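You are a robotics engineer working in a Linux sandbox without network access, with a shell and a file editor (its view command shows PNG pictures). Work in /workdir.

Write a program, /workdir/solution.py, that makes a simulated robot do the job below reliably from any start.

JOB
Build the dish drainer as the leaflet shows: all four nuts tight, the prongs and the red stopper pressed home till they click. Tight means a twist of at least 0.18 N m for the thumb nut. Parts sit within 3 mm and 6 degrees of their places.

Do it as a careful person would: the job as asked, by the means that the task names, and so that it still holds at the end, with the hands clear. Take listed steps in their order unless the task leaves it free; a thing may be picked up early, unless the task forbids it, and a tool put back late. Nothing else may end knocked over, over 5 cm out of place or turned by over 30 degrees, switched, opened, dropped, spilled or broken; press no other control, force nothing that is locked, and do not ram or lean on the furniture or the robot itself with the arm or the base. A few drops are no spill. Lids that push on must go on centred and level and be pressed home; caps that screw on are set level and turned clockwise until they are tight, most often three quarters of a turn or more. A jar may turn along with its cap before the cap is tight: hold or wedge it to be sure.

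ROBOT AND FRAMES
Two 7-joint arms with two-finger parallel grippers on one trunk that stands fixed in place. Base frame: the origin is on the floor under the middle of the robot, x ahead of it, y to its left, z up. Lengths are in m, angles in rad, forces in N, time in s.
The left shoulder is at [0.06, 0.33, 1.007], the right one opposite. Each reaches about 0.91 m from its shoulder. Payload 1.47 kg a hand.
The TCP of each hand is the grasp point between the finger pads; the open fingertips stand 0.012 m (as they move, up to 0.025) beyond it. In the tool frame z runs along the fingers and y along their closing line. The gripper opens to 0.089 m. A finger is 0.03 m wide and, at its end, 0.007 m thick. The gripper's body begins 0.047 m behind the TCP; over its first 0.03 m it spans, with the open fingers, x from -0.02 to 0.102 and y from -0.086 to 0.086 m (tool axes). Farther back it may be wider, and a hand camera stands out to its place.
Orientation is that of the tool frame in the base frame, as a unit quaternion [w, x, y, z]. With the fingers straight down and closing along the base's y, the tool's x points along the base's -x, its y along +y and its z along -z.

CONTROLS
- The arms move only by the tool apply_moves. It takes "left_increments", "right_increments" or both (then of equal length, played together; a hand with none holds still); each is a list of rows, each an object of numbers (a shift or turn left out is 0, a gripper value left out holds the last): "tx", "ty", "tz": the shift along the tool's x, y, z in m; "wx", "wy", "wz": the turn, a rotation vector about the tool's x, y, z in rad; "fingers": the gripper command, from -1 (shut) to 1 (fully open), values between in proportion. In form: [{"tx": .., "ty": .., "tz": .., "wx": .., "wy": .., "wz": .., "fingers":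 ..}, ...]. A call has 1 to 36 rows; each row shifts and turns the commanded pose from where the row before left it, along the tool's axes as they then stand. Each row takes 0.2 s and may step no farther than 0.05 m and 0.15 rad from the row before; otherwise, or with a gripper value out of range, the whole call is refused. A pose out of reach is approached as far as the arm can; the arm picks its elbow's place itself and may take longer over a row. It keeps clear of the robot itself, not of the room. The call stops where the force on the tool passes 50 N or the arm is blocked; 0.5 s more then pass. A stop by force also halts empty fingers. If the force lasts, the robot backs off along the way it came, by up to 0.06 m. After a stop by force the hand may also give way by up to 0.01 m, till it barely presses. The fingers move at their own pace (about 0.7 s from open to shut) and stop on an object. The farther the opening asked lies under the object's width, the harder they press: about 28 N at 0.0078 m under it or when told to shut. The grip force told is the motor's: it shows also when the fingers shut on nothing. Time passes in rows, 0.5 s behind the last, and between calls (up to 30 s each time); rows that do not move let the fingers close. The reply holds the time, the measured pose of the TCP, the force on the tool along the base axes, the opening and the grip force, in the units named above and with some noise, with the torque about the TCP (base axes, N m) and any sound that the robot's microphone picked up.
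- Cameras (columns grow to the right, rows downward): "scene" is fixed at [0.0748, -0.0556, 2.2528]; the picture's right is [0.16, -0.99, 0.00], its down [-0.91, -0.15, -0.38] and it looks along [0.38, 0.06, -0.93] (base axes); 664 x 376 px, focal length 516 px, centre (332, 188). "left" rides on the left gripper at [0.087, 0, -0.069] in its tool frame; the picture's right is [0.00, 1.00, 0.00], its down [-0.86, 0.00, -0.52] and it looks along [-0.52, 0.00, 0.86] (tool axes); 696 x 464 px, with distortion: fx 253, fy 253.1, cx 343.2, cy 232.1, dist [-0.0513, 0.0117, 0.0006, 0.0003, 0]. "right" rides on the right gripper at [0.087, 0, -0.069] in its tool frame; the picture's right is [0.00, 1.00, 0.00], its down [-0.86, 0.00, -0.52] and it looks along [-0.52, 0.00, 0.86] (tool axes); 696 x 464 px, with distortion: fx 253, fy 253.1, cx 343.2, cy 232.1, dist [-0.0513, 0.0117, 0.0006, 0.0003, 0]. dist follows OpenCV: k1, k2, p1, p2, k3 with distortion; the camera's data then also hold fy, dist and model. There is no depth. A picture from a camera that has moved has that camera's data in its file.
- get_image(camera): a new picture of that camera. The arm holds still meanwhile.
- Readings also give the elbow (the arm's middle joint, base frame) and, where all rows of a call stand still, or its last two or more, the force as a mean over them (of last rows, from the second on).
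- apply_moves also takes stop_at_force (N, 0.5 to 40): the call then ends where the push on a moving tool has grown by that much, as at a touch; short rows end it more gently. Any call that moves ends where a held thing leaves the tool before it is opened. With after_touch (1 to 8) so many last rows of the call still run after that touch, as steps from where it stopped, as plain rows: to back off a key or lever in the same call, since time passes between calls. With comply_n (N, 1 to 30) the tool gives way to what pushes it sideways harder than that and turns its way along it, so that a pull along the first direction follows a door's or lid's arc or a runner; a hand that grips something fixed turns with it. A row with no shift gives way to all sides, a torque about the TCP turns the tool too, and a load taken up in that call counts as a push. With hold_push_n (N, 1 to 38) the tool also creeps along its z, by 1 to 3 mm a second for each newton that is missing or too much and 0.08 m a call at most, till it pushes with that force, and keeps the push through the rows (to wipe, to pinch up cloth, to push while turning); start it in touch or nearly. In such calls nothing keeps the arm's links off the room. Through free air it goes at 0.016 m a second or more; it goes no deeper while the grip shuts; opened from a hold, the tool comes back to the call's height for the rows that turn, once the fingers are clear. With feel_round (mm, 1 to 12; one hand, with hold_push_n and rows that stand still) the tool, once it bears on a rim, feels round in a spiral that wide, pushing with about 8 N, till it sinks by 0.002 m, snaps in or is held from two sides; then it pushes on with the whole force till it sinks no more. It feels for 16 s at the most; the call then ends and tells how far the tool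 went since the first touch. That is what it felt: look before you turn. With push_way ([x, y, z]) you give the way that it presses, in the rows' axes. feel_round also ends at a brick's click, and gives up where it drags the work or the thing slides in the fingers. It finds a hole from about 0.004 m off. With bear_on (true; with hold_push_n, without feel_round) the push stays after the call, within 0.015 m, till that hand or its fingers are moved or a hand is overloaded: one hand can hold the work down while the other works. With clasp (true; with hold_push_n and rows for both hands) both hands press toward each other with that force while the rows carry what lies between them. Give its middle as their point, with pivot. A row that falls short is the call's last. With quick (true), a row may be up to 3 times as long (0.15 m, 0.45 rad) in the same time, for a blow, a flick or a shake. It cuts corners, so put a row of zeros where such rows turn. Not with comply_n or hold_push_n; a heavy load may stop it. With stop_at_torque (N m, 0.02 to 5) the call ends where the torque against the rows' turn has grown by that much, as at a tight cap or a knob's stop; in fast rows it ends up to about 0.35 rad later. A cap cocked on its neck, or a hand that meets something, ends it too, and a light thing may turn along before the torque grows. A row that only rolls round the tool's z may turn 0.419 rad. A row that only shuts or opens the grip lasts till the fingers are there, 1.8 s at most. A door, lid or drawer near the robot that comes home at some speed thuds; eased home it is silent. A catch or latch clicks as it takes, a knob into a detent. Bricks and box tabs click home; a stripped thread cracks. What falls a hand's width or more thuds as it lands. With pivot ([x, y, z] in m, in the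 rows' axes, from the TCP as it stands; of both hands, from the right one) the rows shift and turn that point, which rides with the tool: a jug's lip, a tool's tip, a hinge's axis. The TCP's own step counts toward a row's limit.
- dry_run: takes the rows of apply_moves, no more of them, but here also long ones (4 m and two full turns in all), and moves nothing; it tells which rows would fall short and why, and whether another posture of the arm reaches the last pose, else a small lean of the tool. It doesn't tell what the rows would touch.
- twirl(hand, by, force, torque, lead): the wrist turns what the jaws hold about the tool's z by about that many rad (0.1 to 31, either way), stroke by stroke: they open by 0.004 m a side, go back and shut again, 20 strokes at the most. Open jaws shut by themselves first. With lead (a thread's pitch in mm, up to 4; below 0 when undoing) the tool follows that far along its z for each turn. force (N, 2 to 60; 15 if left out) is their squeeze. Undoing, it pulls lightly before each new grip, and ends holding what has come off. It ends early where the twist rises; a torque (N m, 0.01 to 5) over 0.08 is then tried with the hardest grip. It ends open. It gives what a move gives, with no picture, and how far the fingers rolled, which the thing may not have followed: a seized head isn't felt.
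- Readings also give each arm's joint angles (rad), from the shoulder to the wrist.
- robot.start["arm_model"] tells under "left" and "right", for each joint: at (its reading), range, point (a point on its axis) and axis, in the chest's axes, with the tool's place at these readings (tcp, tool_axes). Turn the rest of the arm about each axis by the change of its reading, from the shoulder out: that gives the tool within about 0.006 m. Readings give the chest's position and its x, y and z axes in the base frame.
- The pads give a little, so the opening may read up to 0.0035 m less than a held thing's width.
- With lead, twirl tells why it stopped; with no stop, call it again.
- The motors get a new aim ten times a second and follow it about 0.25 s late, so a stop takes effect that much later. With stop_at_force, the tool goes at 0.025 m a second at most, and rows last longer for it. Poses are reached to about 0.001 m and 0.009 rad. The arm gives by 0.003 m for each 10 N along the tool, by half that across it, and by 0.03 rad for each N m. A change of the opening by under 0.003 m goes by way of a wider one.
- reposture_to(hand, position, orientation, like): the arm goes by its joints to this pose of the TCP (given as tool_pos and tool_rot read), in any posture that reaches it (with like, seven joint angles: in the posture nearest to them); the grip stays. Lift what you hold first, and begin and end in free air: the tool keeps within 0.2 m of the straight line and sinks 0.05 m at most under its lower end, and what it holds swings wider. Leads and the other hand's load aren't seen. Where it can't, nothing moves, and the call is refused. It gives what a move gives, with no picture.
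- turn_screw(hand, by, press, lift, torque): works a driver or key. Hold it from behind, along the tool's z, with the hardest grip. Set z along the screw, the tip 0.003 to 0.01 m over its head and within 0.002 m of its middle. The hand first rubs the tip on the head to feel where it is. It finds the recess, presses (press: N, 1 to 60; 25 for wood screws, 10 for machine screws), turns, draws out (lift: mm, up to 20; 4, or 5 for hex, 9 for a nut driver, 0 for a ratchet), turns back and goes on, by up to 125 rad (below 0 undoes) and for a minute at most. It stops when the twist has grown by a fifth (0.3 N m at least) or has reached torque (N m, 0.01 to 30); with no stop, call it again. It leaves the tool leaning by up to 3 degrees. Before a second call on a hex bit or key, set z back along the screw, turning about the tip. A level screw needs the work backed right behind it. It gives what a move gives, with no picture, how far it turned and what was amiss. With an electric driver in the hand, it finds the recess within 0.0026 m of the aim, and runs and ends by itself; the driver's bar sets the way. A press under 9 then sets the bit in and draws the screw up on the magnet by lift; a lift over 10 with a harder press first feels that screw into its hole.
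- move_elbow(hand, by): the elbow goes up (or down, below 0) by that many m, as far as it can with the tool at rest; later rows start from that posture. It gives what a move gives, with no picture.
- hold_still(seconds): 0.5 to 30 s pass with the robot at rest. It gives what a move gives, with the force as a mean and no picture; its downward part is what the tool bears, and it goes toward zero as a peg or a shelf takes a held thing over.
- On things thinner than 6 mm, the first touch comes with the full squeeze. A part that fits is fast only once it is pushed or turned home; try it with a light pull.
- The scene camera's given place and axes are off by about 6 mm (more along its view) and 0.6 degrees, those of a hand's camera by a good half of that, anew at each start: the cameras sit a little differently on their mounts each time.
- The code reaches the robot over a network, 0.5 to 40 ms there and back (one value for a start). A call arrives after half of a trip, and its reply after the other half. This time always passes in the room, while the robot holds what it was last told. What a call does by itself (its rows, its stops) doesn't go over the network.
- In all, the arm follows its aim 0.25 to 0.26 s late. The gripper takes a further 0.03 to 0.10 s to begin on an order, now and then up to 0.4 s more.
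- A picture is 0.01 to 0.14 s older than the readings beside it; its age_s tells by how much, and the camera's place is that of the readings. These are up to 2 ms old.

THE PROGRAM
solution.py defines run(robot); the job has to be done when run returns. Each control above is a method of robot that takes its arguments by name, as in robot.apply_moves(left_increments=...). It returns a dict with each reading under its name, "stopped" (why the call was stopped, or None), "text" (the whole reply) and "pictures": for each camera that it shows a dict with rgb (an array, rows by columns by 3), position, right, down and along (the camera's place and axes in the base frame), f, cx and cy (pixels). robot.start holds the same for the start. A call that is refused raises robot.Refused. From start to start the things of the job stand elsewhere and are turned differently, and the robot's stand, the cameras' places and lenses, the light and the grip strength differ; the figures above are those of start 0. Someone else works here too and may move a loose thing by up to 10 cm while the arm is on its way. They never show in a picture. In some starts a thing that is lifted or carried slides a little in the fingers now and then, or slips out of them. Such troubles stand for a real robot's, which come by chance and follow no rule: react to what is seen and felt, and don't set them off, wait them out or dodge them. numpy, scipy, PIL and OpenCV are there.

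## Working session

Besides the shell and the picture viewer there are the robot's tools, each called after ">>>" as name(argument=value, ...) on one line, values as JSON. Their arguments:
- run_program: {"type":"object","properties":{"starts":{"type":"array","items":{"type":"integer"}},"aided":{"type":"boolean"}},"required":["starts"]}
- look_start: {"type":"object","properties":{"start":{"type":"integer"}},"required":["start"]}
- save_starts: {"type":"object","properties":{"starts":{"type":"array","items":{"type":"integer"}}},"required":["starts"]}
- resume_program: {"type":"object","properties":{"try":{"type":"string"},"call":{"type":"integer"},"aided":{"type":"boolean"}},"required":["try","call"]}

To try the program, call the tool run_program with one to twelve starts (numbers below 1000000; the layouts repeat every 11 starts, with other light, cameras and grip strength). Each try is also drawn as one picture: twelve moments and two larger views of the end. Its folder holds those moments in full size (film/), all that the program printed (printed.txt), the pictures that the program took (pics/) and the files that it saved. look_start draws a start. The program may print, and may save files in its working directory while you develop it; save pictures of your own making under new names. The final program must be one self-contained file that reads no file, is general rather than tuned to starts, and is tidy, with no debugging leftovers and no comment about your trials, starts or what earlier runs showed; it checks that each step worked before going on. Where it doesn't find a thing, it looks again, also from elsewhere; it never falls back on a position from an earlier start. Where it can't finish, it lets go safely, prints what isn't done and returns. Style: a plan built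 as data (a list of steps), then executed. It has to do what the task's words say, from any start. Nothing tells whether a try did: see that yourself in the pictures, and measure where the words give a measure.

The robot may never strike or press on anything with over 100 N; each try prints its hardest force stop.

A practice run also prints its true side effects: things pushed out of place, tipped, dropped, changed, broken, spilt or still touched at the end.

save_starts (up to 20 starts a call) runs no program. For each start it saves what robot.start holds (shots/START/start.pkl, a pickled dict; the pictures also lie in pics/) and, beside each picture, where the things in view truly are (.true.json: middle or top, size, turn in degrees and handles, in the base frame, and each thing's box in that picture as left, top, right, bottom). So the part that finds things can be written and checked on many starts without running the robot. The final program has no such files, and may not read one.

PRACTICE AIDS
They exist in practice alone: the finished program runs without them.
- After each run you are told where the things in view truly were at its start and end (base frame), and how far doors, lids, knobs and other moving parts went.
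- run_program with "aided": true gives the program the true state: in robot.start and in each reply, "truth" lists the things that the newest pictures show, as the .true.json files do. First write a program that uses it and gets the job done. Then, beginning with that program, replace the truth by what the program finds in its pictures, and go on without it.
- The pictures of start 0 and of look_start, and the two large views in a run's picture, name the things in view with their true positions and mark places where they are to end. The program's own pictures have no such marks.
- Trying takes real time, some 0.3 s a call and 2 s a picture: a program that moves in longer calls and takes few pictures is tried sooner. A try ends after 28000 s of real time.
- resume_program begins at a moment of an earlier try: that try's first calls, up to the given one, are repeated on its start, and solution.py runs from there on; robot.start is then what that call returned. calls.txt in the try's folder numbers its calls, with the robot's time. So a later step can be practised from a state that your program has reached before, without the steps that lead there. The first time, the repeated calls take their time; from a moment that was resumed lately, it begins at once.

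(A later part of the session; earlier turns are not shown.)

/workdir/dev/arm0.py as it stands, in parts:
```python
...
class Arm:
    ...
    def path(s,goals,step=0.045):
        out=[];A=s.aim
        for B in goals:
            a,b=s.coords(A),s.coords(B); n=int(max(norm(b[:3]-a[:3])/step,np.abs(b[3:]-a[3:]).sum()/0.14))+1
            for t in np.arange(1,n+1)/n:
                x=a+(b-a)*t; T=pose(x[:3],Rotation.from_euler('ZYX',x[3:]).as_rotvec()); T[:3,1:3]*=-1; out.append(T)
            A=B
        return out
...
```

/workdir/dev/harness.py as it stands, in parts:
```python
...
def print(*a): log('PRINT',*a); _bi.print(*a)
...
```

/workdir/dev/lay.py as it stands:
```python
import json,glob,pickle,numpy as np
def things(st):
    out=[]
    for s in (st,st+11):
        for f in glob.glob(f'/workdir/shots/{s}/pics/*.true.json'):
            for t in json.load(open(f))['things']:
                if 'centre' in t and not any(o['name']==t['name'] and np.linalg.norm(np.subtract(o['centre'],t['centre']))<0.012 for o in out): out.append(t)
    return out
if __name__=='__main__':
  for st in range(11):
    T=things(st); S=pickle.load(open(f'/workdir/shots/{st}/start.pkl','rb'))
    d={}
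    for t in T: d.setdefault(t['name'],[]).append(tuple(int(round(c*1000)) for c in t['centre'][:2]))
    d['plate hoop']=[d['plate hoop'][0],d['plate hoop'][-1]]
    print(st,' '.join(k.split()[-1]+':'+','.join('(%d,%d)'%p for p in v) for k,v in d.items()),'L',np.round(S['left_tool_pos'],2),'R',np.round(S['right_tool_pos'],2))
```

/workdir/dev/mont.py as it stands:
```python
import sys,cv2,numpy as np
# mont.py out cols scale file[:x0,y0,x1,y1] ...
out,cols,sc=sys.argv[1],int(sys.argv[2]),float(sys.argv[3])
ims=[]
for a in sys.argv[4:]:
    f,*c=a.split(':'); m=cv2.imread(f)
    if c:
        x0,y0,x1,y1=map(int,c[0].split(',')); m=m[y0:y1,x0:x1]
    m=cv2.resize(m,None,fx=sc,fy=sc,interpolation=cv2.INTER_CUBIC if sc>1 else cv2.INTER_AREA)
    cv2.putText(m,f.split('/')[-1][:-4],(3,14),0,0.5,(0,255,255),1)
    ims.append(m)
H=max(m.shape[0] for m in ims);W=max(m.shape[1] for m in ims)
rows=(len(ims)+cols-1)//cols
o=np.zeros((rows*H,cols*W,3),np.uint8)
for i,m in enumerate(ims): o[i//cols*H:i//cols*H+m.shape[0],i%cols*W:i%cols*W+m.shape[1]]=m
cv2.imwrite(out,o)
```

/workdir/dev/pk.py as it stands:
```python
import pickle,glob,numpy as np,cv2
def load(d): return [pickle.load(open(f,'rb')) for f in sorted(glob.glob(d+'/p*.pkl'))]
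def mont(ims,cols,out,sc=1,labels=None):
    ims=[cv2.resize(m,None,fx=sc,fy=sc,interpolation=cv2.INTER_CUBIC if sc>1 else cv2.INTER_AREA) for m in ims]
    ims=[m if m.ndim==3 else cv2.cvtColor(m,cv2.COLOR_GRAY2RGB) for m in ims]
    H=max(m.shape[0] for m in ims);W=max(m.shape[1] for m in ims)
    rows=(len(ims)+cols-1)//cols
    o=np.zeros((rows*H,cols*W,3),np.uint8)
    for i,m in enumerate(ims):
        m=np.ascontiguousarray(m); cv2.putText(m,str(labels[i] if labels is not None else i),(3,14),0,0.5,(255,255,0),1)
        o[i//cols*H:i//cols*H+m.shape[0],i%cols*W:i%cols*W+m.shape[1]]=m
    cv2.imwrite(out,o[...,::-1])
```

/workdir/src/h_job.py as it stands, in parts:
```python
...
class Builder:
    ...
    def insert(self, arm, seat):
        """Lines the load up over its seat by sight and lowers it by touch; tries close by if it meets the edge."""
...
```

>>> run_program(starts=[130,131,132,133,134,135,136,137,138,139,140], aided=true)

```text
start 130: the program ran to its end; ended at 62 s after 34 calls; force stops 0; side effects: none; picture: runs/014_start130/film.png
truly, at the start (base frame, m): drainer base middle [0.678, 0.055, 0.764], turned -87.0 degrees; beech rail middle [0.645, 0.3, 0.752], turned 0.0 degrees; beech rail middle [0.645, 0.355, 0.752], turned 0.0 degrees; plate hoop middle [0.724, -0.181, 0.791], turned -91.0 degrees; plate hoop middle [0.723, -0.219, 0.791], turned -91.0 degrees; plate hoop middle [0.723, -0.257, 0.791], turned -91.0 degrees; plate hoop middle [0.723, -0.295, 0.791], turned -91.0 degrees; plate hoop middle [0.722, -0.333, 0.791], turned -91.0 degrees; plate hoop middle [0.722, -0.371, 0.791], turned -91.0 degrees; cutlery cup middle [0.491, -0.004, 0.784], turned 14.0 degrees; cutlery cup middle [0.605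, -0.222, 0.788], turned -50.0 degrees; thumb nut middle [0.497, 0.114, 0.748], turned -5.0 degrees; thumb nut middle [0.501, 0.215, 0.748], turned 97.0 degrees; thumb nut middle [0.459, 0.421, 0.748], turned -38.0 degrees; thumb nut middle [0.675, 0.438, 0.752], turned -81.0 degrees; glass prong middle [0.517, 0.569, 0.783], turned -74.0 degrees
truly, at the end (base frame, m): drainer base middle [0.678, 0.055, 0.764], turned -87.0 degrees; beech rail middle [0.645, 0.3, 0.752], turned 0.0 degrees; beech rail middle [0.645, 0.355, 0.752], turned 0.0 degrees; plate hoop middle [0.724, -0.181, 0.791], turned -91.0 degrees; plate hoop middle [0.723, -0.219, 0.791], turned -91.0 degrees; plate hoop middle [0.723, -0.257, 0.791], turned -91.0 degrees; plate hoop middle [0.723, -0.295, 0.791], turned -91.0 degrees; plate hoop middle [0.722, -0.333, 0.791], turned -91.0 degrees; plate hoop middle [0.722, -0.371, 0.791], turned -91.0 degrees; cutlery cup middle [0.491, -0.004, 0.784], turned 14.0 degrees; cutlery cup middle [0.605, -0.222, 0.788], turned -50.0 degrees; thumb nut middle [0.497, 0.114, 0.748], turned -5.0 degrees; thumb nut middle [0.501, 0.215, 0.748], turned 97.0 degrees; thumb nut middle [0.459, 0.421, 0.748], turned -38.0 degrees; thumb nut middle [0.675, 0.438, 0.752], turned -81.0 degrees; glass prong middle [0.517, 0.569, 0.783], turned -74.0 degrees
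#28 finding the parts: the right arm fell short: stopped in row 13 (right hand): the arm was blocked (forearm on something outside); the commanded pose is now the measured one
#30 finding the parts: the right arm fell short: stopped in row 3 (right hand): the arm was blocked (forearm on something outside); the commanded pose is now the measured one
#32 finding the parts: the right arm fell short: stopped in row 3 (right hand): the arm was blocked (forearm on something outside); the commanded pose is now the measured one
#34 finding the parts: the right arm fell short: stopped in row 3 (right hand): the arm was blocked (forearm on something outside); the commanded pose is now the measured one
Not done finding the parts

start 131: the program ran to its end; ended at 239 s after 127 calls; force stops 0; side effects: none; picture: runs/014_start131/film.png
truly, at the start (base frame, m): drainer base middle [0.647, 0.001, 0.764], turned -89.0 degrees; beech rail middle [0.583, 0.298, 0.752], turned -176.0 degrees; beech rail middle [0.415, 0.308, 0.748], turned 93.0 degrees; plate hoop middle [0.67, -0.216, 0.791], turned -90.0 degrees; plate hoop middle [0.67, -0.255, 0.791], turned -90.0 degrees; plate hoop middle [0.67, -0.293, 0.791], turned -90.0 degrees; plate hoop middle [0.67, -0.331, 0.791], turned -90.0 degrees; plate hoop middle [0.67, -0.368, 0.791], turned -90.0 degrees; plate hoop middle [0.67, -0.406, 0.791], turned -90.0 degrees; cutlery cup middle [0.538, -0.487, 0.784], turned 143.0 degrees; cutlery cup middle [0.442, -0.021, 0.784], turned -18.0 degrees; thumb nut middle [0.679, 0.376, 0.752], turned 65.0 degrees; thumb nut middle [0.471, 0.245, 0.752], turned 149.0 degrees; thumb nut middle [0.625, 0.512, 0.748], turned -16.0 degrees; thumb nut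 middle [0.678, 0.427, 0.752], turned -60.0 degrees; glass prong middle [0.84, 0.324, 0.783], turned 119.0 degrees
truly, at the end (base frame, m): drainer base middle [0.614, 0.003, 0.764], turned -89.0 degrees; beech rail middle [0.695, 0.041, 0.768], turned 92.0 degrees; beech rail middle [0.415, 0.308, 0.748], turned 93.0 degrees; plate hoop middle [0.67, -0.216, 0.791], turned -90.0 degrees; plate hoop middle [0.67, -0.255, 0.791], turned -90.0 degrees; plate hoop middle [0.67, -0.293, 0.791], turned -90.0 degrees; plate hoop middle [0.67, -0.331, 0.791], turned -90.0 degrees; plate hoop middle [0.67, -0.368, 0.791], turned -90.0 degrees; plate hoop middle [0.67, -0.406, 0.791], turned -90.0 degrees; cutlery cup middle [0.538, -0.487, 0.784], turned 143.0 degrees; cutlery cup middle [0.442, -0.021, 0.784], turned -18.0 degrees; thumb nut middle [0.679, 0.376, 0.752], turned 65.0 degrees; thumb nut middle [0.471, 0.245, 0.752], turned 149.0 degrees; thumb nut middle [0.625, 0.512, 0.748], turned -16.0 degrees; thumb nut middle [0.678, 0.427, 0.752], turned -60.0 degrees; glass prong middle [0.84, 0.324, 0.783], turned 119.0 degrees
#19 finding the parts: the leaflet wasn't found
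#97 fitting rail 2 of 2: the rail isn't where it was
#107 fitting rail 2 of 2: the rail isn't where it was
#117 fitting rail 2 of 2: the rail isn't where it was
#127 fitting rail 2 of 2: the rail isn't where it was
Not done fitting rail 2 of 2

start 132: the program ran to its end; ended at 166 s after 92 calls; force stops 0; side effects: none; picture: runs/014_start132/film.png
truly, at the start (base frame, m): drainer base middle [0.584, -0.036, 0.764], turned -177.0 degrees; beech rail middle [0.595, 0.25, 0.752], turned 0.0 degrees; beech rail middle [0.595, 0.305, 0.752], turned 0.0 degrees; plate hoop middle [0.67, -0.217, 0.791], turned -90.0 degrees; plate hoop middle [0.67, -0.254, 0.791], turned -90.0 degrees; plate hoop middle [0.67, -0.292, 0.791], turned -90.0 degrees; plate hoop middle [0.67, -0.33, 0.791], turned -90.0 degrees; plate hoop middle [0.67, -0.368, 0.791], turned -90.0 degrees; plate hoop middle [0.67, -0.406, 0.791], turned -90.0 degrees; cutlery cup middle [0.538, -0.287, 0.788], turned -19.0 degrees; cutlery cup middle [0.69, -0.469, 0.784], turned 4.0 degrees; thumb nut middle [0.575, 0.15, 0.748], turned -174.0 degrees; thumb nut middle [0.884, 0.334, 0.748], turned 58.0 degrees; thumb nut middle [0.513, 0.131, 0.748], turned -117.0 degrees; thumb nut middle [0.453, 0.158, 0.748], turned 57.0 degrees; glass prong middle [0.507, 0.532, 0.783], turned 154.0 degrees
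truly, at the end (base frame, m): drainer base middle [0.542, -0.031, 0.764], turned -176.0 degrees; beech rail middle [0.595, 0.25, 0.752], turned 0.0 degrees; beech rail middle [0.598, 0.29, 0.755], turned 0.0 degrees; plate hoop middle [0.67, -0.217, 0.791], turned -90.0 degrees; plate hoop middle [0.67, -0.254, 0.791], turned -90.0 degrees; plate hoop middle [0.67, -0.292, 0.791], turned -90.0 degrees; plate hoop middle [0.67, -0.33, 0.791], turned -90.0 degrees; plate hoop middle [0.67, -0.368, 0.791], turned -90.0 degrees; plate hoop middle [0.67, -0.406, 0.791], turned -90.0 degrees; cutlery cup middle [0.538, -0.287, 0.788], turned -19.0 degrees; cutlery cup middle [0.69, -0.469, 0.784], turned 4.0 degrees; thumb nut middle [0.575, 0.15, 0.748], turned -174.0 degrees; thumb nut middle [0.884, 0.334, 0.748], turned 58.0 degrees; thumb nut middle [0.513, 0.131, 0.748], turned -117.0 degrees; thumb nut middle [0.453, 0.158, 0.748], turned 57.0 degrees; glass prong middle [0.507, 0.532, 0.783], turned 154.0 degrees
#54 fitting rail 1 of 2: the left arm fell short: stopped in row 7 (left hand): the held thing left the tool; the commanded pose is now the measured one
#77 fitting rail 1 of 2: the fingers met something beside the rail
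#84 fitting rail 1 of 2: the fingers met something beside the rail
#91 fitting rail 1 of 2: the fingers met something beside the rail
Not done fitting rail 1 of 2

start 133: the program ran to its end; ended at 843 s after 551 calls; force stops 0; side effects: none; picture: runs/014_start133/film.png
truly, at the start (base frame, m): drainer base middle [0.699, -0.097, 0.764], turned -89.0 degrees; beech rail middle [0.645, 0.15, 0.752], turned 0.0 degrees; beech rail middle [0.645, 0.205, 0.752], turned 0.0 degrees; plate hoop middle [0.72, -0.316, 0.791], turned -90.0 degrees; plate hoop middle [0.72, -0.355, 0.791], turned -90.0 degrees; plate hoop middle [0.72, -0.392, 0.791], turned -90.0 degrees; plate hoop middle [0.72, -0.431, 0.791], turned -90.0 degrees; plate hoop middle [0.72, -0.468, 0.791], turned -90.0 degrees; plate hoop middle [0.72, -0.506, 0.791], turned -90.0 degrees; cutlery cup middle [0.783, -0.604, 0.784], turned -87.0 degrees; cutlery cup middle [0.522, -0.481, 0.788], turned 103.0 degrees; thumb nut middle [0.521, 0.283, 0.752], turned -70.0 degrees; thumb nut middle [0.834, 0.335, 0.748], turned -48.0 degrees; thumb nut middle [0.574, 0.268, 0.752], turned -95.0 degrees; thumb nut middle [0.504, 0.397, 0.748], turned 154.0 degrees; glass prong middle [0.486, -0.065, 0.783], turned 179.0 degrees
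truly, at the end (base frame, m): drainer base middle [0.625, -0.117, 0.769], turned -84.0 degrees; beech rail middle [0.595, -0.084, 0.771], turned -84.0 degrees; beech rail middle [0.703, -0.074, 0.771], turned -84.0 degrees; plate hoop middle [0.723, -0.281, 0.769], turned -60.0 degrees; plate hoop middle [0.719, -0.315, 0.77], turned -60.0 degrees; plate hoop middle [0.719, -0.39, 0.791], turned -90.0 degrees; plate hoop middle [0.721, -0.428, 0.791], turned -90.0 degrees; plate hoop middle [0.72, -0.468, 0.791], turned -90.0 degrees; plate hoop middle [0.72, -0.504, 0.791], turned -90.0 degrees; cutlery cup middle [0.783, -0.604, 0.784], turned -87.0 degrees; cutlery cup middle [0.522, -0.481, 0.788], turned 103.0 degrees; thumb nut middle [0.634, -0.199, 0.763], turned -161.0 degrees; thumb nut middle [0.714, -0.182, 0.79], turned -104.0 degrees; thumb nut middle [0.693, 0.036, 0.784], turned -135.0 degrees; thumb nut middle [0.584, 0.026, 0.784], turned 83.0 degrees; glass prong middle [0.531, -0.34, 0.787], turned 149.0 degrees
#376 tightening nut 4 of 4: the nut doesn't run down its stud
#379 tightening nut 4 of 4: the base isn't where it was
#381 tightening nut 4 of 4: the base isn't where it was
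#383 tightening nut 4 of 4: the base isn't where it was
Not done tightening nut 4 of 4
#393 fitting hoop 1 of 6: the base isn't where it was
#409 fitting hoop 1 of 6: the hoop isn't where it was
#419 fitting hoop 1 of 6: the base isn't where it was
#435 fitting hoop 1 of 6: the base isn't where it was
Not done fitting hoop 1 of 6
#451 fitting hoop 2 of 6: the base isn't where it was
#467 fitting hoop 2 of 6: the base isn't where it was
#483 fitting hoop 2 of 6: the hoop isn't where it was
#493 fitting hoop 2 of 6: the hoop isn't where it was
Not done fitting hoop 2 of 6
#503 fitting hoop 3 of 6: the base isn't where it was
#519 fitting hoop 3 of 6: the base isn't where it was
#535 fitting hoop 3 of 6: the hoop isn't where it was
#545 fitting hoop 3 of 6: the base isn't where it was
Not done fitting hoop 3 of 6

start 134: the program ran to its end; ended at 103 s after 54 calls; force stops 0; side effects: none; picture: runs/014_start134/film.png
truly, at the start (base frame, m): drainer base middle [0.535, 0.057, 0.764], turned -93.0 degrees; beech rail middle [0.545, 0.3, 0.752], turned 0.0 degrees; beech rail middle [0.545, 0.355, 0.752], turned 0.0 degrees; plate hoop middle [0.62, -0.166, 0.791], turned -90.0 degrees; plate hoop middle [0.62, -0.205, 0.791], turned -90.0 degrees; plate hoop middle [0.62, -0.243, 0.791], turned -90.0 degrees; plate hoop middle [0.62, -0.281, 0.791], turned -90.0 degrees; plate hoop middle [0.62, -0.318, 0.791], turned -90.0 degrees; plate hoop middle [0.62, -0.356, 0.791], turned -90.0 degrees; cutlery cup middle [0.544, -0.461, 0.784], turned -151.0 degrees; cutlery cup middle [0.854, -0.268, 0.784], turned -172.0 degrees; thumb nut middle [0.467, 0.468, 0.752], turned 51.0 degrees; thumb nut middle [0.738, 0.289, 0.748], turned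 -149.0 degrees; thumb nut middle [0.804, 0.437, 0.748], turned -145.0 degrees; thumb nut middle [0.518, 0.491, 0.752], turned 72.0 degrees; glass prong middle [0.369, 0.266, 0.783], turned 130.0 degrees
truly, at the end (base frame, m): drainer base middle [0.535, 0.057, 0.764], turned -93.0 degrees; beech rail middle [0.545, 0.3, 0.752], turned 0.0 degrees; beech rail middle [0.545, 0.355, 0.752], turned 0.0 degrees; plate hoop middle [0.62, -0.166, 0.791], turned -90.0 degrees; plate hoop middle [0.62, -0.205, 0.791], turned -90.0 degrees; plate hoop middle [0.62, -0.243, 0.791], turned -90.0 degrees; plate hoop middle [0.62, -0.281, 0.791], turned -90.0 degrees; plate hoop middle [0.62, -0.318, 0.791], turned -90.0 degrees; plate hoop middle [0.62, -0.356, 0.791], turned -90.0 degrees; cutlery cup middle [0.544, -0.461, 0.784], turned -151.0 degrees; cutlery cup middle [0.854, -0.268, 0.784], turned -172.0 degrees; thumb nut middle [0.467, 0.468, 0.752], turned 51.0 degrees; thumb nut middle [0.738, 0.289, 0.748], turned -149.0 degrees; thumb nut middle [0.804, 0.437, 0.748], turned -145.0 degrees; thumb nut middle [0.518, 0.491, 0.752], turned 72.0 degrees; glass prong middle [0.369, 0.266, 0.783], turned 130.0 degrees
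#19 finding the parts: the leaflet wasn't found
#50 finding the parts: the right arm fell short: stopped in row 12 (right hand): the arm was blocked (forearm on something outside); the commanded pose is now the measured one
#52 finding the parts: the right arm fell short: stopped in row 3 (right hand): the arm was blocked (forearm on something outside); the commanded pose is now the measured one
#54 finding the parts: the right arm fell short: stopped in row 3 (right hand): the arm was blocked (forearm on something outside); the commanded pose is now the measured one
Not done finding the parts

start 135: the program ran to its end; ended at 151 s after 80 calls; force stops 0; side effects: none; picture: runs/014_start135/film.png
truly, at the start (base frame, m): drainer base middle [0.484, -0.002, 0.764], turned 6.0 degrees; beech rail middle [0.495, 0.2, 0.752], turned 0.0 degrees; beech rail middle [0.495, 0.255, 0.752], turned 0.0 degrees; plate hoop middle [0.59, -0.26, 0.791], turned -93.0 degrees; plate hoop middle [0.588, -0.298, 0.791], turned -93.0 degrees; plate hoop middle [0.586, -0.336, 0.791], turned -93.0 degrees; plate hoop middle [0.585, -0.374, 0.791], turned -93.0 degrees; plate hoop middle [0.583, -0.412, 0.791], turned -93.0 degrees; plate hoop middle [0.581, -0.45, 0.791], turned -93.0 degrees; cutlery cup middle [0.475, -0.344, 0.788], turned 178.0 degrees; cutlery cup middle [0.548, -0.562, 0.784], turned 170.0 degrees; thumb nut middle [0.525, 0.473, 0.748], turned 13.0 degrees; thumb nut middle [0.663, 0.397, 0.748], turned 151.0 degrees; thumb nut middle [0.367, 0.312, 0.752], turned 84.0 degrees; thumb nut middle [0.501, 0.385, 0.752], turned -142.0 degrees; glass prong middle [0.628, 0.3, 0.787], turned 91.0 degrees
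truly, at the end (base frame, m): drainer base middle [0.484, -0.002, 0.764], turned 6.0 degrees; beech rail middle [0.495, 0.2, 0.752], turned 0.0 degrees; beech rail middle [0.495, 0.255, 0.752], turned 0.0 degrees; plate hoop middle [0.59, -0.26, 0.791], turned -93.0 degrees; plate hoop middle [0.588, -0.298, 0.791], turned -93.0 degrees; plate hoop middle [0.586, -0.336, 0.791], turned -93.0 degrees; plate hoop middle [0.585, -0.374, 0.791], turned -93.0 degrees; plate hoop middle [0.583, -0.412, 0.791], turned -93.0 degrees; plate hoop middle [0.581, -0.45, 0.791], turned -93.0 degrees; cutlery cup middle [0.475, -0.344, 0.788], turned 178.0 degrees; cutlery cup middle [0.548, -0.562, 0.784], turned 170.0 degrees; thumb nut middle [0.525, 0.473, 0.748], turned 13.0 degrees; thumb nut middle [0.663, 0.397, 0.748], turned 151.0 degrees; thumb nut middle [0.367, 0.312, 0.752], turned 84.0 degrees; thumb nut middle [0.501, 0.385, 0.752], turned -142.0 degrees; glass prong middle [0.628, 0.3, 0.787], turned 91.0 degrees
#19 finding the parts: the leaflet wasn't found
#39 finding the parts: the leaflet wasn't found
#60 finding the parts: the leaflet wasn't found
#80 finding the parts: the leaflet wasn't found
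Not done finding the parts

start 136: the program ran to its end; ended at 798 s after 606 calls; force stops 0; side effects: none; picture: runs/014_start136/film.png
truly, at the start (base frame, m): drainer base middle [0.682, 0.021, 0.764], turned -90.0 degrees; beech rail middle [0.645, 0.25, 0.752], turned 0.0 degrees; beech rail middle [0.645, 0.305, 0.752], turned 0.0 degrees; plate hoop middle [0.72, -0.216, 0.791], turned -90.0 degrees; plate hoop middle [0.72, -0.255, 0.791], turned -90.0 degrees; plate hoop middle [0.72, -0.292, 0.791], turned -90.0 degrees; plate hoop middle [0.72, -0.331, 0.791], turned -90.0 degrees; plate hoop middle [0.72, -0.368, 0.791], turned -90.0 degrees; plate hoop middle [0.72, -0.406, 0.791], turned -90.0 degrees; cutlery cup middle [0.504, -0.111, 0.784], turned -4.0 degrees; cutlery cup middle [0.612, -0.27, 0.788], turned 148.0 degrees; thumb nut middle [0.673, 0.433, 0.752], turned -29.0 degrees; thumb nut middle [0.469, 0.266, 0.748], turned 145.0 degrees; thumb nut middle [0.56, 0.375, 0.752], turned -53.0 degrees; thumb nut middle [0.655, 0.378, 0.752], turned 90.0 degrees; glass prong middle [0.462, 0.383, 0.783], turned -117.0 degrees
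truly, at the end (base frame, m): drainer base middle [0.621, 0.038, 0.764], turned -91.0 degrees; beech rail middle [0.593, 0.074, 0.768], turned -90.0 degrees; beech rail middle [0.703, 0.073, 0.768], turned -90.0 degrees; plate hoop middle [0.72, -0.216, 0.791], turned -90.0 degrees; plate hoop middle [0.721, -0.252, 0.791], turned -90.0 degrees; plate hoop middle [0.648, 0.124, 0.807], turned -91.0 degrees; plate hoop middle [0.648, 0.096, 0.792], turned -90.0 degrees; plate hoop middle [0.72, -0.368, 0.791], turned -90.0 degrees; plate hoop middle [0.72, -0.406, 0.791], turned -90.0 degrees; cutlery cup middle [0.551, -0.318, 0.788], turned -34.0 degrees; cutlery cup middle [0.535, -0.243, 0.788], turned 143.0 degrees; thumb nut middle [0.56, 0.176, 0.756], turned 102.0 degrees; thumb nut middle [0.471, 0.266, 0.748], turned 150.0 degrees; thumb nut middle [0.704, 0.184, 0.784], turned -99.0 degrees; thumb nut middle [0.702, -0.036, 0.784], turned 23.0 degrees; glass prong middle [0.462, 0.383, 0.783], turned -117.0 degrees
#270 fitting nut 3 of 4: the nut isn't where it was
#300 tightening nut 3 of 4: the nut doesn't run down its stud
#310 tightening nut 3 of 4: the nut doesn't run down its stud
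#320 tightening nut 3 of 4: the nut doesn't run down its stud
#330 tightening nut 3 of 4: the nut doesn't run down its stud
Not done tightening nut 3 of 4
#341 fitting nut 4 of 4: the base isn't where it was
#357 fitting nut 4 of 4: the base isn't where it was
#373 fitting nut 4 of 4: the base isn't where it was
#389 fitting nut 4 of 4: the base isn't where it was
Not done fitting nut 4 of 4
#395 tightening nut 4 of 4: there is no nut on the stud
Not done tightening nut 4 of 4
#494 fitting hoop 2 of 6: the base isn't where it was
#510 fitting hoop 2 of 6: the base isn't where it was
#526 fitting hoop 2 of 6: the base isn't where it was
Not done fitting hoop 2 of 6

start 137: the program ran to its end; ended at 154 s after 81 calls; force stops 0; side effects: none; picture: runs/014_start137/film.png
truly, at the start (base frame, m): drainer base middle [0.562, 0.059, 0.764], turned -87.0 degrees; beech rail middle [0.545, 0.3, 0.752], turned 0.0 degrees; beech rail middle [0.545, 0.355, 0.752], turned 0.0 degrees; plate hoop middle [0.62, -0.166, 0.791], turned -90.0 degrees; plate hoop middle [0.62, -0.205, 0.791], turned -90.0 degrees; plate hoop middle [0.62, -0.243, 0.791], turned -90.0 degrees; plate hoop middle [0.62, -0.281, 0.791], turned -90.0 degrees; plate hoop middle [0.62, -0.318, 0.791], turned -90.0 degrees; plate hoop middle [0.62, -0.356, 0.791], turned -90.0 degrees; cutlery cup middle [0.589, -0.459, 0.784], turned 168.0 degrees; cutlery cup middle [0.388, 0.136, 0.784], turned 90.0 degrees; thumb nut middle [0.527, 0.591, 0.748], turned 121.0 degrees; thumb nut middle [0.769, 0.349, 0.748], turned 48.0 degrees; thumb nut middle [0.629, 0.454, 0.752], turned -36.0 degrees; thumb nut middle [0.664, 0.403, 0.752], turned 151.0 degrees; glass prong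 middle [0.474, 0.586, 0.783], turned 65.0 degrees
truly, at the end (base frame, m): drainer base middle [0.562, 0.059, 0.764], turned -87.0 degrees; beech rail middle [0.545, 0.3, 0.752], turned 0.0 degrees; beech rail middle [0.545, 0.355, 0.752], turned 0.0 degrees; plate hoop middle [0.62, -0.166, 0.791], turned -90.0 degrees; plate hoop middle [0.62, -0.205, 0.791], turned -90.0 degrees; plate hoop middle [0.62, -0.243, 0.791], turned -90.0 degrees; plate hoop middle [0.62, -0.281, 0.791], turned -90.0 degrees; plate hoop middle [0.62, -0.318, 0.791], turned -90.0 degrees; plate hoop middle [0.62, -0.356, 0.791], turned -90.0 degrees; cutlery cup middle [0.589, -0.459, 0.784], turned 168.0 degrees; cutlery cup middle [0.388, 0.136, 0.784], turned 90.0 degrees; thumb nut middle [0.527, 0.591, 0.748], turned 121.0 degrees; thumb nut middle [0.769, 0.349, 0.748], turned 48.0 degrees; thumb nut middle [0.629, 0.454, 0.752], turned -36.0 degrees; thumb nut middle [0.664, 0.403, 0.752], turned 151.0 degrees; glass prong middle [0.474, 0.586, 0.783], turned 65.0 degrees
#19 finding the parts: the leaflet wasn't found
#39 finding the parts: the leaflet wasn't found
#61 finding the parts: the leaflet wasn't found
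#81 finding the parts: the leaflet wasn't found
Not done finding the parts

start 138: the program ran to its end; ended at 1240 s after 934 calls; force stops 0; side effects: none; picture: runs/014_start138/film.png
truly, at the start (base frame, m): drainer base middle [0.635, -0.038, 0.764], turned -87.0 degrees; beech rail middle [0.595, 0.2, 0.752], turned 0.0 degrees; beech rail middle [0.595, 0.255, 0.752], turned 0.0 degrees; plate hoop middle [0.67, -0.266, 0.791], turned -90.0 degrees; plate hoop middle [0.67, -0.304, 0.791], turned -90.0 degrees; plate hoop middle [0.67, -0.343, 0.791], turned -90.0 degrees; plate hoop middle [0.67, -0.381, 0.791], turned -90.0 degrees; plate hoop middle [0.67, -0.418, 0.791], turned -90.0 degrees; plate hoop middle [0.67, -0.456, 0.791], turned -90.0 degrees; cutlery cup middle [0.554, -0.279, 0.788], turned 8.0 degrees; cutlery cup middle [0.447, -0.128, 0.784], turned 4.0 degrees; thumb nut middle [0.64, 0.463, 0.748], turned 127.0 degrees; thumb nut middle [0.478, 0.337, 0.752], turned 110.0 degrees; thumb nut middle [0.808, 0.345, 0.748], turned 177.0 degrees; thumb nut middle [0.491, 0.388, 0.752], turned 115.0 degrees; glass prong middle [0.628, 0.321, 0.787], turned -178.0 degrees
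truly, at the end (base frame, m): drainer base middle [0.583, -0.061, 0.764], turned -86.0 degrees; beech rail middle [0.552, -0.026, 0.768], turned -86.0 degrees; beech rail middle [0.663, -0.019, 0.768], turned -86.0 degrees; plate hoop middle [0.604, 0.027, 0.807], turned -86.0 degrees; plate hoop middle [0.603, 0.057, 0.807], turned -86.0 degrees; plate hoop middle [0.609, -0.042, 0.807], turned -86.0 degrees; plate hoop middle [0.61, -0.063, 0.807], turned -86.0 degrees; plate hoop middle [0.607, -0.012, 0.807], turned -86.0 degrees; plate hoop middle [0.613, -0.102, 0.807], turned -86.0 degrees; cutlery cup middle [0.663, -0.182, 0.792], turned 5.0 degrees; cutlery cup middle [0.581, -0.189, 0.792], turned 25.0 degrees; thumb nut middle [0.655, 0.091, 0.784], turned 86.0 degrees; thumb nut middle [0.545, 0.083, 0.784], turned 87.0 degrees; thumb nut middle [0.67, -0.129, 0.784], turned 120.0 degrees; thumb nut middle [0.56, -0.136, 0.784], turned 12.0 degrees; glass prong middle [0.5, -0.106, 0.792], turned 141.0 degrees
#50 bringing the base within reach: the pink cup isn't where it was
#655 fitting stopper 1 of 1: the stopper met nothing at its place
#664 fitting stopper 1 of 1: the stopper isn't where it was
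#676 fitting stopper 1 of 1: the stopper isn't where it was
#686 fitting stopper 1 of 1: the base isn't where it was
Not done fitting stopper 1 of 1
#714 fitting green cup 1 of 1: the green cup met nothing at its place
#723 fitting green cup 1 of 1: the green cup isn't where it was
#817 fitting green cup 1 of 1: the green cup wouldn't go into its place
Not done fitting green cup 1 of 1

start 139: the program ran to its end; ended at 155 s after 82 calls; force stops 0; side effects: none; picture: runs/014_start139/film.png
truly, at the start (base frame, m): drainer base middle [0.448, 0.062, 0.764], turned -89.0 degrees; beech rail middle [0.395, 0.3, 0.752], turned 0.0 degrees; beech rail middle [0.395, 0.355, 0.752], turned 0.0 degrees; plate hoop middle [0.47, -0.167, 0.791], turned -90.0 degrees; plate hoop middle [0.47, -0.205, 0.791], turned -90.0 degrees; plate hoop middle [0.47, -0.243, 0.791], turned -90.0 degrees; plate hoop middle [0.47, -0.281, 0.791], turned -90.0 degrees; plate hoop middle [0.47, -0.319, 0.791], turned -90.0 degrees; plate hoop middle [0.47, -0.357, 0.791], turned -90.0 degrees; cutlery cup middle [0.529, -0.443, 0.784], turned 177.0 degrees; cutlery cup middle [0.352, -0.269, 0.788], turned -169.0 degrees; thumb nut middle [0.363, 0.413, 0.752], turned -44.0 degrees; thumb nut middle [0.675, 0.434, 0.748], turned 108.0 degrees; thumb nut middle [0.21, 0.205, 0.748], turned -88.0 degrees; thumb nut middle [0.266, 0.582, 0.748], turned -57.0 degrees; glass prong middle [0.219, 0.353, 0.783], turned -17.0 degrees
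truly, at the end (base frame, m): drainer base middle [0.448, 0.062, 0.764], turned -89.0 degrees; beech rail middle [0.395, 0.3, 0.752], turned 0.0 degrees; beech rail middle [0.395, 0.355, 0.752], turned 0.0 degrees; plate hoop middle [0.47, -0.167, 0.791], turned -90.0 degrees; plate hoop middle [0.47, -0.205, 0.791], turned -90.0 degrees; plate hoop middle [0.47, -0.243, 0.791], turned -90.0 degrees; plate hoop middle [0.47, -0.281, 0.791], turned -90.0 degrees; plate hoop middle [0.47, -0.319, 0.791], turned -90.0 degrees; plate hoop middle [0.47, -0.357, 0.791], turned -90.0 degrees; cutlery cup middle [0.529, -0.443, 0.784], turned 177.0 degrees; cutlery cup middle [0.352, -0.269, 0.788], turned -169.0 degrees; thumb nut middle [0.363, 0.413, 0.752], turned -44.0 degrees; thumb nut middle [0.675, 0.434, 0.748], turned 108.0 degrees; thumb nut middle [0.21, 0.205, 0.748], turned -88.0 degrees; thumb nut middle [0.266, 0.582, 0.748], turned -57.0 degrees; glass prong middle [0.219, 0.353, 0.783], turned -17.0 degrees
#19 finding the parts: the leaflet wasn't found
#39 finding the parts: the leaflet wasn't found
#61 finding the parts: the leaflet wasn't found
#82 finding the parts: the leaflet wasn't found
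Not done finding the parts

start 140: the program ran to its end; ended at 137 s after 72 calls; force stops 0; side effects: tea towel is still touched; picture: runs/014_start140/film.png
truly, at the start (base frame, m): drainer base middle [0.593, 0.051, 0.764], turned -89.0 degrees; beech rail middle [0.545, 0.3, 0.752], turned 0.0 degrees; beech rail middle [0.545, 0.355, 0.752], turned 0.0 degrees; plate hoop middle [0.62, -0.167, 0.791], turned -90.0 degrees; plate hoop middle [0.62, -0.205, 0.791], turned -90.0 degrees; plate hoop middle [0.62, -0.243, 0.791], turned -90.0 degrees; plate hoop middle [0.62, -0.281, 0.791], turned -90.0 degrees; plate hoop middle [0.62, -0.319, 0.791], turned -90.0 degrees; plate hoop middle [0.62, -0.357, 0.791], turned -90.0 degrees; cutlery cup middle [0.398, 0.049, 0.784], turned -15.0 degrees; cutlery cup middle [0.584, -0.439, 0.784], turned -67.0 degrees; thumb nut middle [0.375, 0.33, 0.748], turned 71.0 degrees; thumb nut middle [0.504, 0.445, 0.752], turned -54.0 degrees; thumb nut middle [0.417, 0.161, 0.748], turned -75.0 degrees; thumb nut middle [0.596, 0.575, 0.748], turned 51.0 degrees; glass prong middle [0.569, 0.485, 0.787], turned -4.0 degrees
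truly, at the end (base frame, m): drainer base middle [0.593, 0.051, 0.764], turned -89.0 degrees; beech rail middle [0.545, 0.3, 0.752], turned 0.0 degrees; beech rail middle [0.545, 0.355, 0.752], turned 0.0 degrees; plate hoop middle [0.62, -0.167, 0.791], turned -90.0 degrees; plate hoop middle [0.62, -0.205, 0.791], turned -90.0 degrees; plate hoop middle [0.62, -0.243, 0.791], turned -90.0 degrees; plate hoop middle [0.62, -0.281, 0.791], turned -90.0 degrees; plate hoop middle [0.62, -0.319, 0.791], turned -90.0 degrees; plate hoop middle [0.62, -0.357, 0.791], turned -90.0 degrees; cutlery cup middle [0.398, 0.049, 0.784], turned -15.0 degrees; cutlery cup middle [0.584, -0.439, 0.784], turned -67.0 degrees; thumb nut middle [0.375, 0.33, 0.748], turned 71.0 degrees; thumb nut middle [0.504, 0.445, 0.752], turned -54.0 degrees; thumb nut middle [0.417, 0.161, 0.748], turned -75.0 degrees; thumb nut middle [0.596, 0.575, 0.748], turned 51.0 degrees; glass prong middle [0.569, 0.485, 0.787], turned -4.0 degrees
#19 finding the parts: the leaflet wasn't found
#39 finding the parts: the leaflet wasn't found
#70 finding the parts: the right arm fell short: stopped in row 14 (right hand): the arm was blocked (forearm on something outside); the commanded pose is now the measured one
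#72 finding the parts: the right arm fell short: stopped in row 4 (right hand): the arm was blocked; the commanded pose is now the measured one
Not done finding the parts
```

```bash
cd /workdir; for s in 130; do cut -c1-210 runs/014_start$s/log.txt | grep -v pic | sed -n 1,34p | sed 's/F \[.*Tz [-0-9.]* w [0-9.]* [0-9.]*//'; done; grep -h 'leaflet m' runs/014_start13[0-9]/log.txt runs/014_start140/log.txt| awk '{print $4}' | tr '\n' ' '; ls runs/014_start130/film; python dev/mont.py tmp/a.png 3 1 runs/014_start130/film/11*.png runs/014_start134/film/11*.png runs/014_start140/film/11*.png
```

```text
> survey
   #1 l apply 24 t 5.4 [ 330.2  359.7 1070.2]  j [ 0.5 -0.4 -0.3 -0.1]   
   #2 r apply 24 t 10.7 [ 329.2 -360.7 1068.5]  j [ 0.4 -0.4 -0.2 -0.1]   
> look_over_table
   #3 l apply 7 t 12.6 [ 379.8  360.1 1070.3]  j [ 0.3 -0.3 -0.3  0.2]   
   #5 l apply 14 t 16.0 [ 520.   339.3 1068. ]  j [ 0.   0.2 -0.4  1.8]   
   #7 l apply 14 t 19.5 [ 640.9  330.3 1069.9]  j [ 0. -0. -0.  0.]   
   #9 l apply 15 t 23.1 [ 550.5  220.9 1069.5]  j [ 0.1  0.   0.2 -1.4]   
> look_over_table
   #11 l apply 12 t 26.1 [ 329.8  360.5 1068.9]  j [-0.2  0.   0.  -0.4]   
   #12 r apply 7 t 28.0 [ 379.8 -359.7 1068.6]  j [ 0.3 -0.3 -0.3  0.2]   
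   #14 r apply 14 t 31.4 [ 520.9 -339.  1069.1]  j [-0.   0.2 -0.4  1.8]   
   #16 r apply 14 t 34.8 [ 640.2 -329.5 1070.4]  j [-0.  0. -0.  0.]   
   #18 r apply 15 t 38.3 [ 549.7 -219.3 1070.2]  j [ 0.1  0.1  0.2 -1.4]   
  fit find_base base m0.91 [-1.  -5.6  0.   0.   0.  -7.6] [679.   54.4 740. ]
  fit find_base base m0.59 [-1.1 -5.   0.   0.   0.  10.7] [678.9  55.  740. ]
  fit find_base base m0.32 [ -0.1  -3.5   0.    0.    0.  -24.1] [659.9 384.5 740. ]
  fit find_base base m0.32 [  1.6  -4.3   0.    0.    0.  -38.4] [661.6 383.7 740. ]
  fit survey leaflet m0.83 [ 0.7 -0.3  0.   0.   0.  -9.1] [868.7  11.7 740. ]
  fit survey leaflet m0.52 [  6.9   0.1   0.    0.    0.  -14. ] [ 638.9 -647.9  740. ]
> look_around
   #20 r apply 7 t 42.7 [627.4 -29.2 983.2]  j [ 0.3  0.2 -0.  -1.6]   
   #22 r apply 13 t 45.9 [617.2 -53.4 928.7]  j [ 0.1  0.3  0.6 -1.2]   
   #24 r apply 13 t 49.0 [636.6  52.1 960.9]  j [ 0.8 -0.2  0.   0.5]   
   #26 r apply 11 t 51.8 [579.1  43.6 969.2]  j [ 1.1 -0.5 -0.1  1.6]   
> look_around
   #28 r apply 14 t 54.8 [ 371.8 -291.5 1051.1]  j [ 1.  -0.6 -0.5  0.5]  STOP stopped in row 13 (right hand): the arm was blocked (forearm on something outside); the comma
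PRINT #28 finding the parts: the right arm fell short: stopped in row 13 (right hand): the arm was blocked (forearm on something outside); the commanded pose is now the measured one
> recover
> survey
   #29 l apply 5 t 56.3 [ 329.5  360.9 1067.7]  j [-0.2  0.   0.  -0.4]   {'the right forearm leant on something, up to 9 N': '', 'hardest press of base, trunk or arm so f
   #30 r apply 5 t 57.4 [ 367.2 -299.5 1072.4]  j [ 1.  -0.6 -0.4  0.5]  STOP stopped in row 3 (right hand): the arm was blocked (forearm on something outside); the commanded
PRINT #30 finding the parts: the right arm fell short: stopped in row 3 (right hand): the arm was blocked (forearm on something outside); the commanded pose is now the measured one
> recover
m0.83 m0.52 m0.66 m0.66 m0.71 m0.57 m0.71 m0.54 m0.74 m0.56 m0.64 m0.42 m0.75 m0.50 m0.61 m0.31 m0.58 m0.20 m0.67 m0.24 m0.68 m0.26 m0.78 m0.47 m0.49 m0.35 m0.57 m0.35 m0.57 m0.38 m0.52 m0.41 m0.72 m0.66 m0.56 m0.43 m0.58 m0.29 m0.62 m0.37 m0.48 m0.08 m0.64 m0.46 m0.63 m0.43 m0.74 m0.48 00_0s.png
01_5s.png
02_11s.png
03_16s.png
04_23s.png
05_31s.png
06_31s.png
07_38s.png
08_46s.png
09_52s.png
10_57s.png
11_62s.png
```

View /workdir/tmp/a.png

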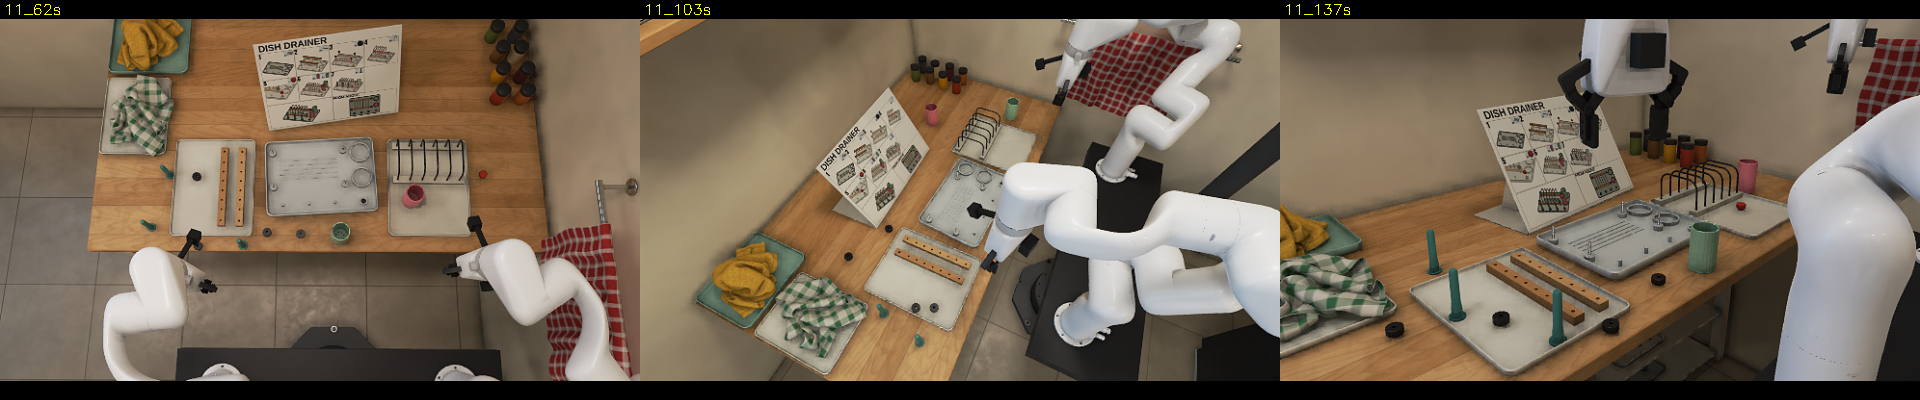

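```bash
cd /workdir; sed -n 1,30p dev/arm0.py; python - <<'E'
import sys; sys.path.insert(0,'dev')
from env import *
Ws=pickle.load(open('dev/worlds.pkl','rb'))
for st,(table,fl,gr,b,l,p) in Ws.items():
    r=np.flatnonzero(table.any(1)); c=np.flatnonzero(table.any(0))
    S=pickle.load(open(f'shots/{st%11}/start.pkl','rb'))
    print(st%11,'table y',(-0.9+0.002*r[[0,-1]]),'x',0.002*c[[0,-1]],'base',b[:2,3],'R0',S['right_tool_pos'],'elb',S['right_elbow'])
print(S['arm_model']['right'])
E
python dev/mont.py tmp/a.png 3 0.9 runs/014_start130/pics/000_scene.png runs/014_start130/pics/000_right.png runs/014_start130/pics/020_right.png runs/014_start134/pics/000_scene.png runs/014_start139/pics/000_scene.png runs/014_start139/pics/020_right.png
```

```text
import time
LOG=open('log.txt','w')
def log(*a): print(*a,file=LOG,flush=True)
np.set_printoptions(precision=2,suppress=True,linewidth=200)
class Arm:
    def __init__(s,robot,side):
        s.robot,s.side,s.reply=robot,side,robot.start; s.sh=np.array([0.06,0.33 if side=='left' else -0.33,1.007]); s.aim=s.tool; s.t0=time.time()
    def get(s,k): return s.reply[s.side+'_'+k]
    @property
    def tool(s):
        w,*v=s.get('tool_rot'); return pose(s.get('tool_pos'),Rotation.from_quat([*v,w]).as_rotvec())
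    def note(s,tag):
        r=s.reply
        ex={k:v for k,v in r.items() if not k.startswith(('left_','right_','chest')) and k not in('text','time','truth','pictures','stopped') and 'allow' not in k and not k.startswith('stop')}
        log(tag,r['time'],round(time.time()-s.t0),s.tool[:3,3]*1000,'e',difference(s.tool,s.aim).round(4)*1000,'F',s.get('force'),s.get('wrist_torque'),'w',s.get('width'),s.get('finger_force'),(r['stopped'] or '')[:75],ex or '')
    def call(s,rows,tag='',**k):
        s.reply=s.robot.apply_moves(**{s.side+'_increments':rows},**k); s.note(tag)
        if s.reply['stopped'] or 'hold_push_n' in k or 'comply_n' in k or 'out of reach' in s.reply['text']: s.aim=s.tool
    def coords(s,T):
        a,b,c=Rotation.from_matrix(T[:3,:3]*[1,-1,-1]).as_euler('ZYX'); d=T[:3,3]-s.sh; az=np.arctan2(d[1],d[0])
        return np.r_[T[:3,3],az+wrap(a-az),b,c]
    def path(s,goals,step=0.045):
        out=[];A=s.aim
        for B in goals:
            a,b=s.coords(A),s.coords(B); n=int(max(norm(b[:3]-a[:3])/step,np.abs(b[3:]-a[3:]).sum()/0.14))+1
            for t in np.arange(1,n+1)/n:
                x=a+(b-a)*t; T=pose(x[:3],Rotation.from_euler('ZYX',x[3:]).as_rotvec()); T[:3,1:3]*=-1; out.append(T)
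            A=B
        return out
    def go(s,*goals,step=0.045,w=None,tag='go',still=1,**k):
0 table y [-0.68  0.7 ] x [0.4  1.17] base [ 0.58 -0.04] R0 [0.2714, -0.5339, 0.9988] elb [-0.0235, -0.2278, 1.274]
1 table y [-0.77  0.6 ] x [0.45 1.2 ] base [ 0.7 -0.1] R0 [0.2471, -0.5564, 1.0763] elb [-0.0395, -0.2461, 1.2758]
2 table y [-0.63  0.74] x [0.35 1.12] base [0.54 0.06] R0 [0.2967, -0.5039, 1.1764] elb [-0.0083, -0.2488, 1.2854]
3 table y [-0.72  0.65] x [0.3  1.08] base [ 0.48 -0.  ] R0 [0.4171, -0.2005, 1.0207] elb [0.079, -0.4606, 1.2767]
4 table y [-0.67  0.69] x [0.45 1.2 ] base [0.68 0.02] R0 [0.4452, -0.1264, 1.0008] elb [0.0753, -0.33, 1.3021]
5 table y [-0.63  0.74] x [0.36 1.13] base [0.56 0.06] R0 [0.445, -0.1271, 1.0539] elb [0.0758, -0.3404, 1.3041]
6 table y [-0.72  0.65] x [0.4  1.17] base [ 0.64 -0.04] R0 [0.2715, -0.5338, 1.0354] elb [-0.0422, -0.2435, 1.2719]
7 table y [-0.63  0.73] x [0.21 0.99] base [0.45 0.06] R0 [0.3866, -0.0616, 1.0863] elb [0.0548, -0.3288, 1.3034]
8 table y [-0.63  0.74] x [0.36 1.13] base [0.59 0.05] R0 [0.4543, -0.0889, 1.0043] elb [0.0892, -0.3086, 1.3016]
9 table y [-0.62  0.74] x [0.45 1.2 ] base [0.68 0.06] R0 [0.276, -0.529, 1.1842] elb [-0.016, -0.2622, 1.2855]
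10 table y [-0.67  0.69] x [0.4  1.17] base [0.65 0.  ] R0 [0.4457, -0.1251, 1.0034] elb [0.0764, -0.3316, 1.304]
{'at': [0.73304, -0.13544, -0.23143, 2.07973, -0.03351, 1.19381, -2.62567], 'range': [[-3.05433, 3.05433], [-2.02458, 2.05949], [-3.05433, 3.05433], [-0.05236, 3.15905], [-3.05433, 3.05433], [-1.65806, 3.10669], [-3.05433, 3.05433]], 'point': [[0.06, -0.33, 0.0], [0.06, -0.33, 0.0], [0.0306, -0.3565, 0.2903], [0.0763, -0.3315, 0.2972], [0.3794, -0.1626, 0.2432], [0.3794, -0.1626, 0.2432], [0.4455, -0.1251, 0.1462]], 'axis': [[0.0, 0.0, 1.0], [-0.6691, 0.7432, 0.0], [-0.1004, -0.0904, 0.9908], [-0.4824, 0.8754, 0.031], [0.8088, 0.4587, -0.368], [-0.4934, 0.8698, -0.0002], [0.0002, -0.0001, -1.0]], 'slides': [False, False, False, False, False, False, False], 'tcp': [0.4455, -0.1252, -0.0036], 'tool_axes': [[-1.0, -0.0001, -0.0002], [-0.0001, 1.0, -0.0001], [0.0002, -0.0001, -1.0]]}
```

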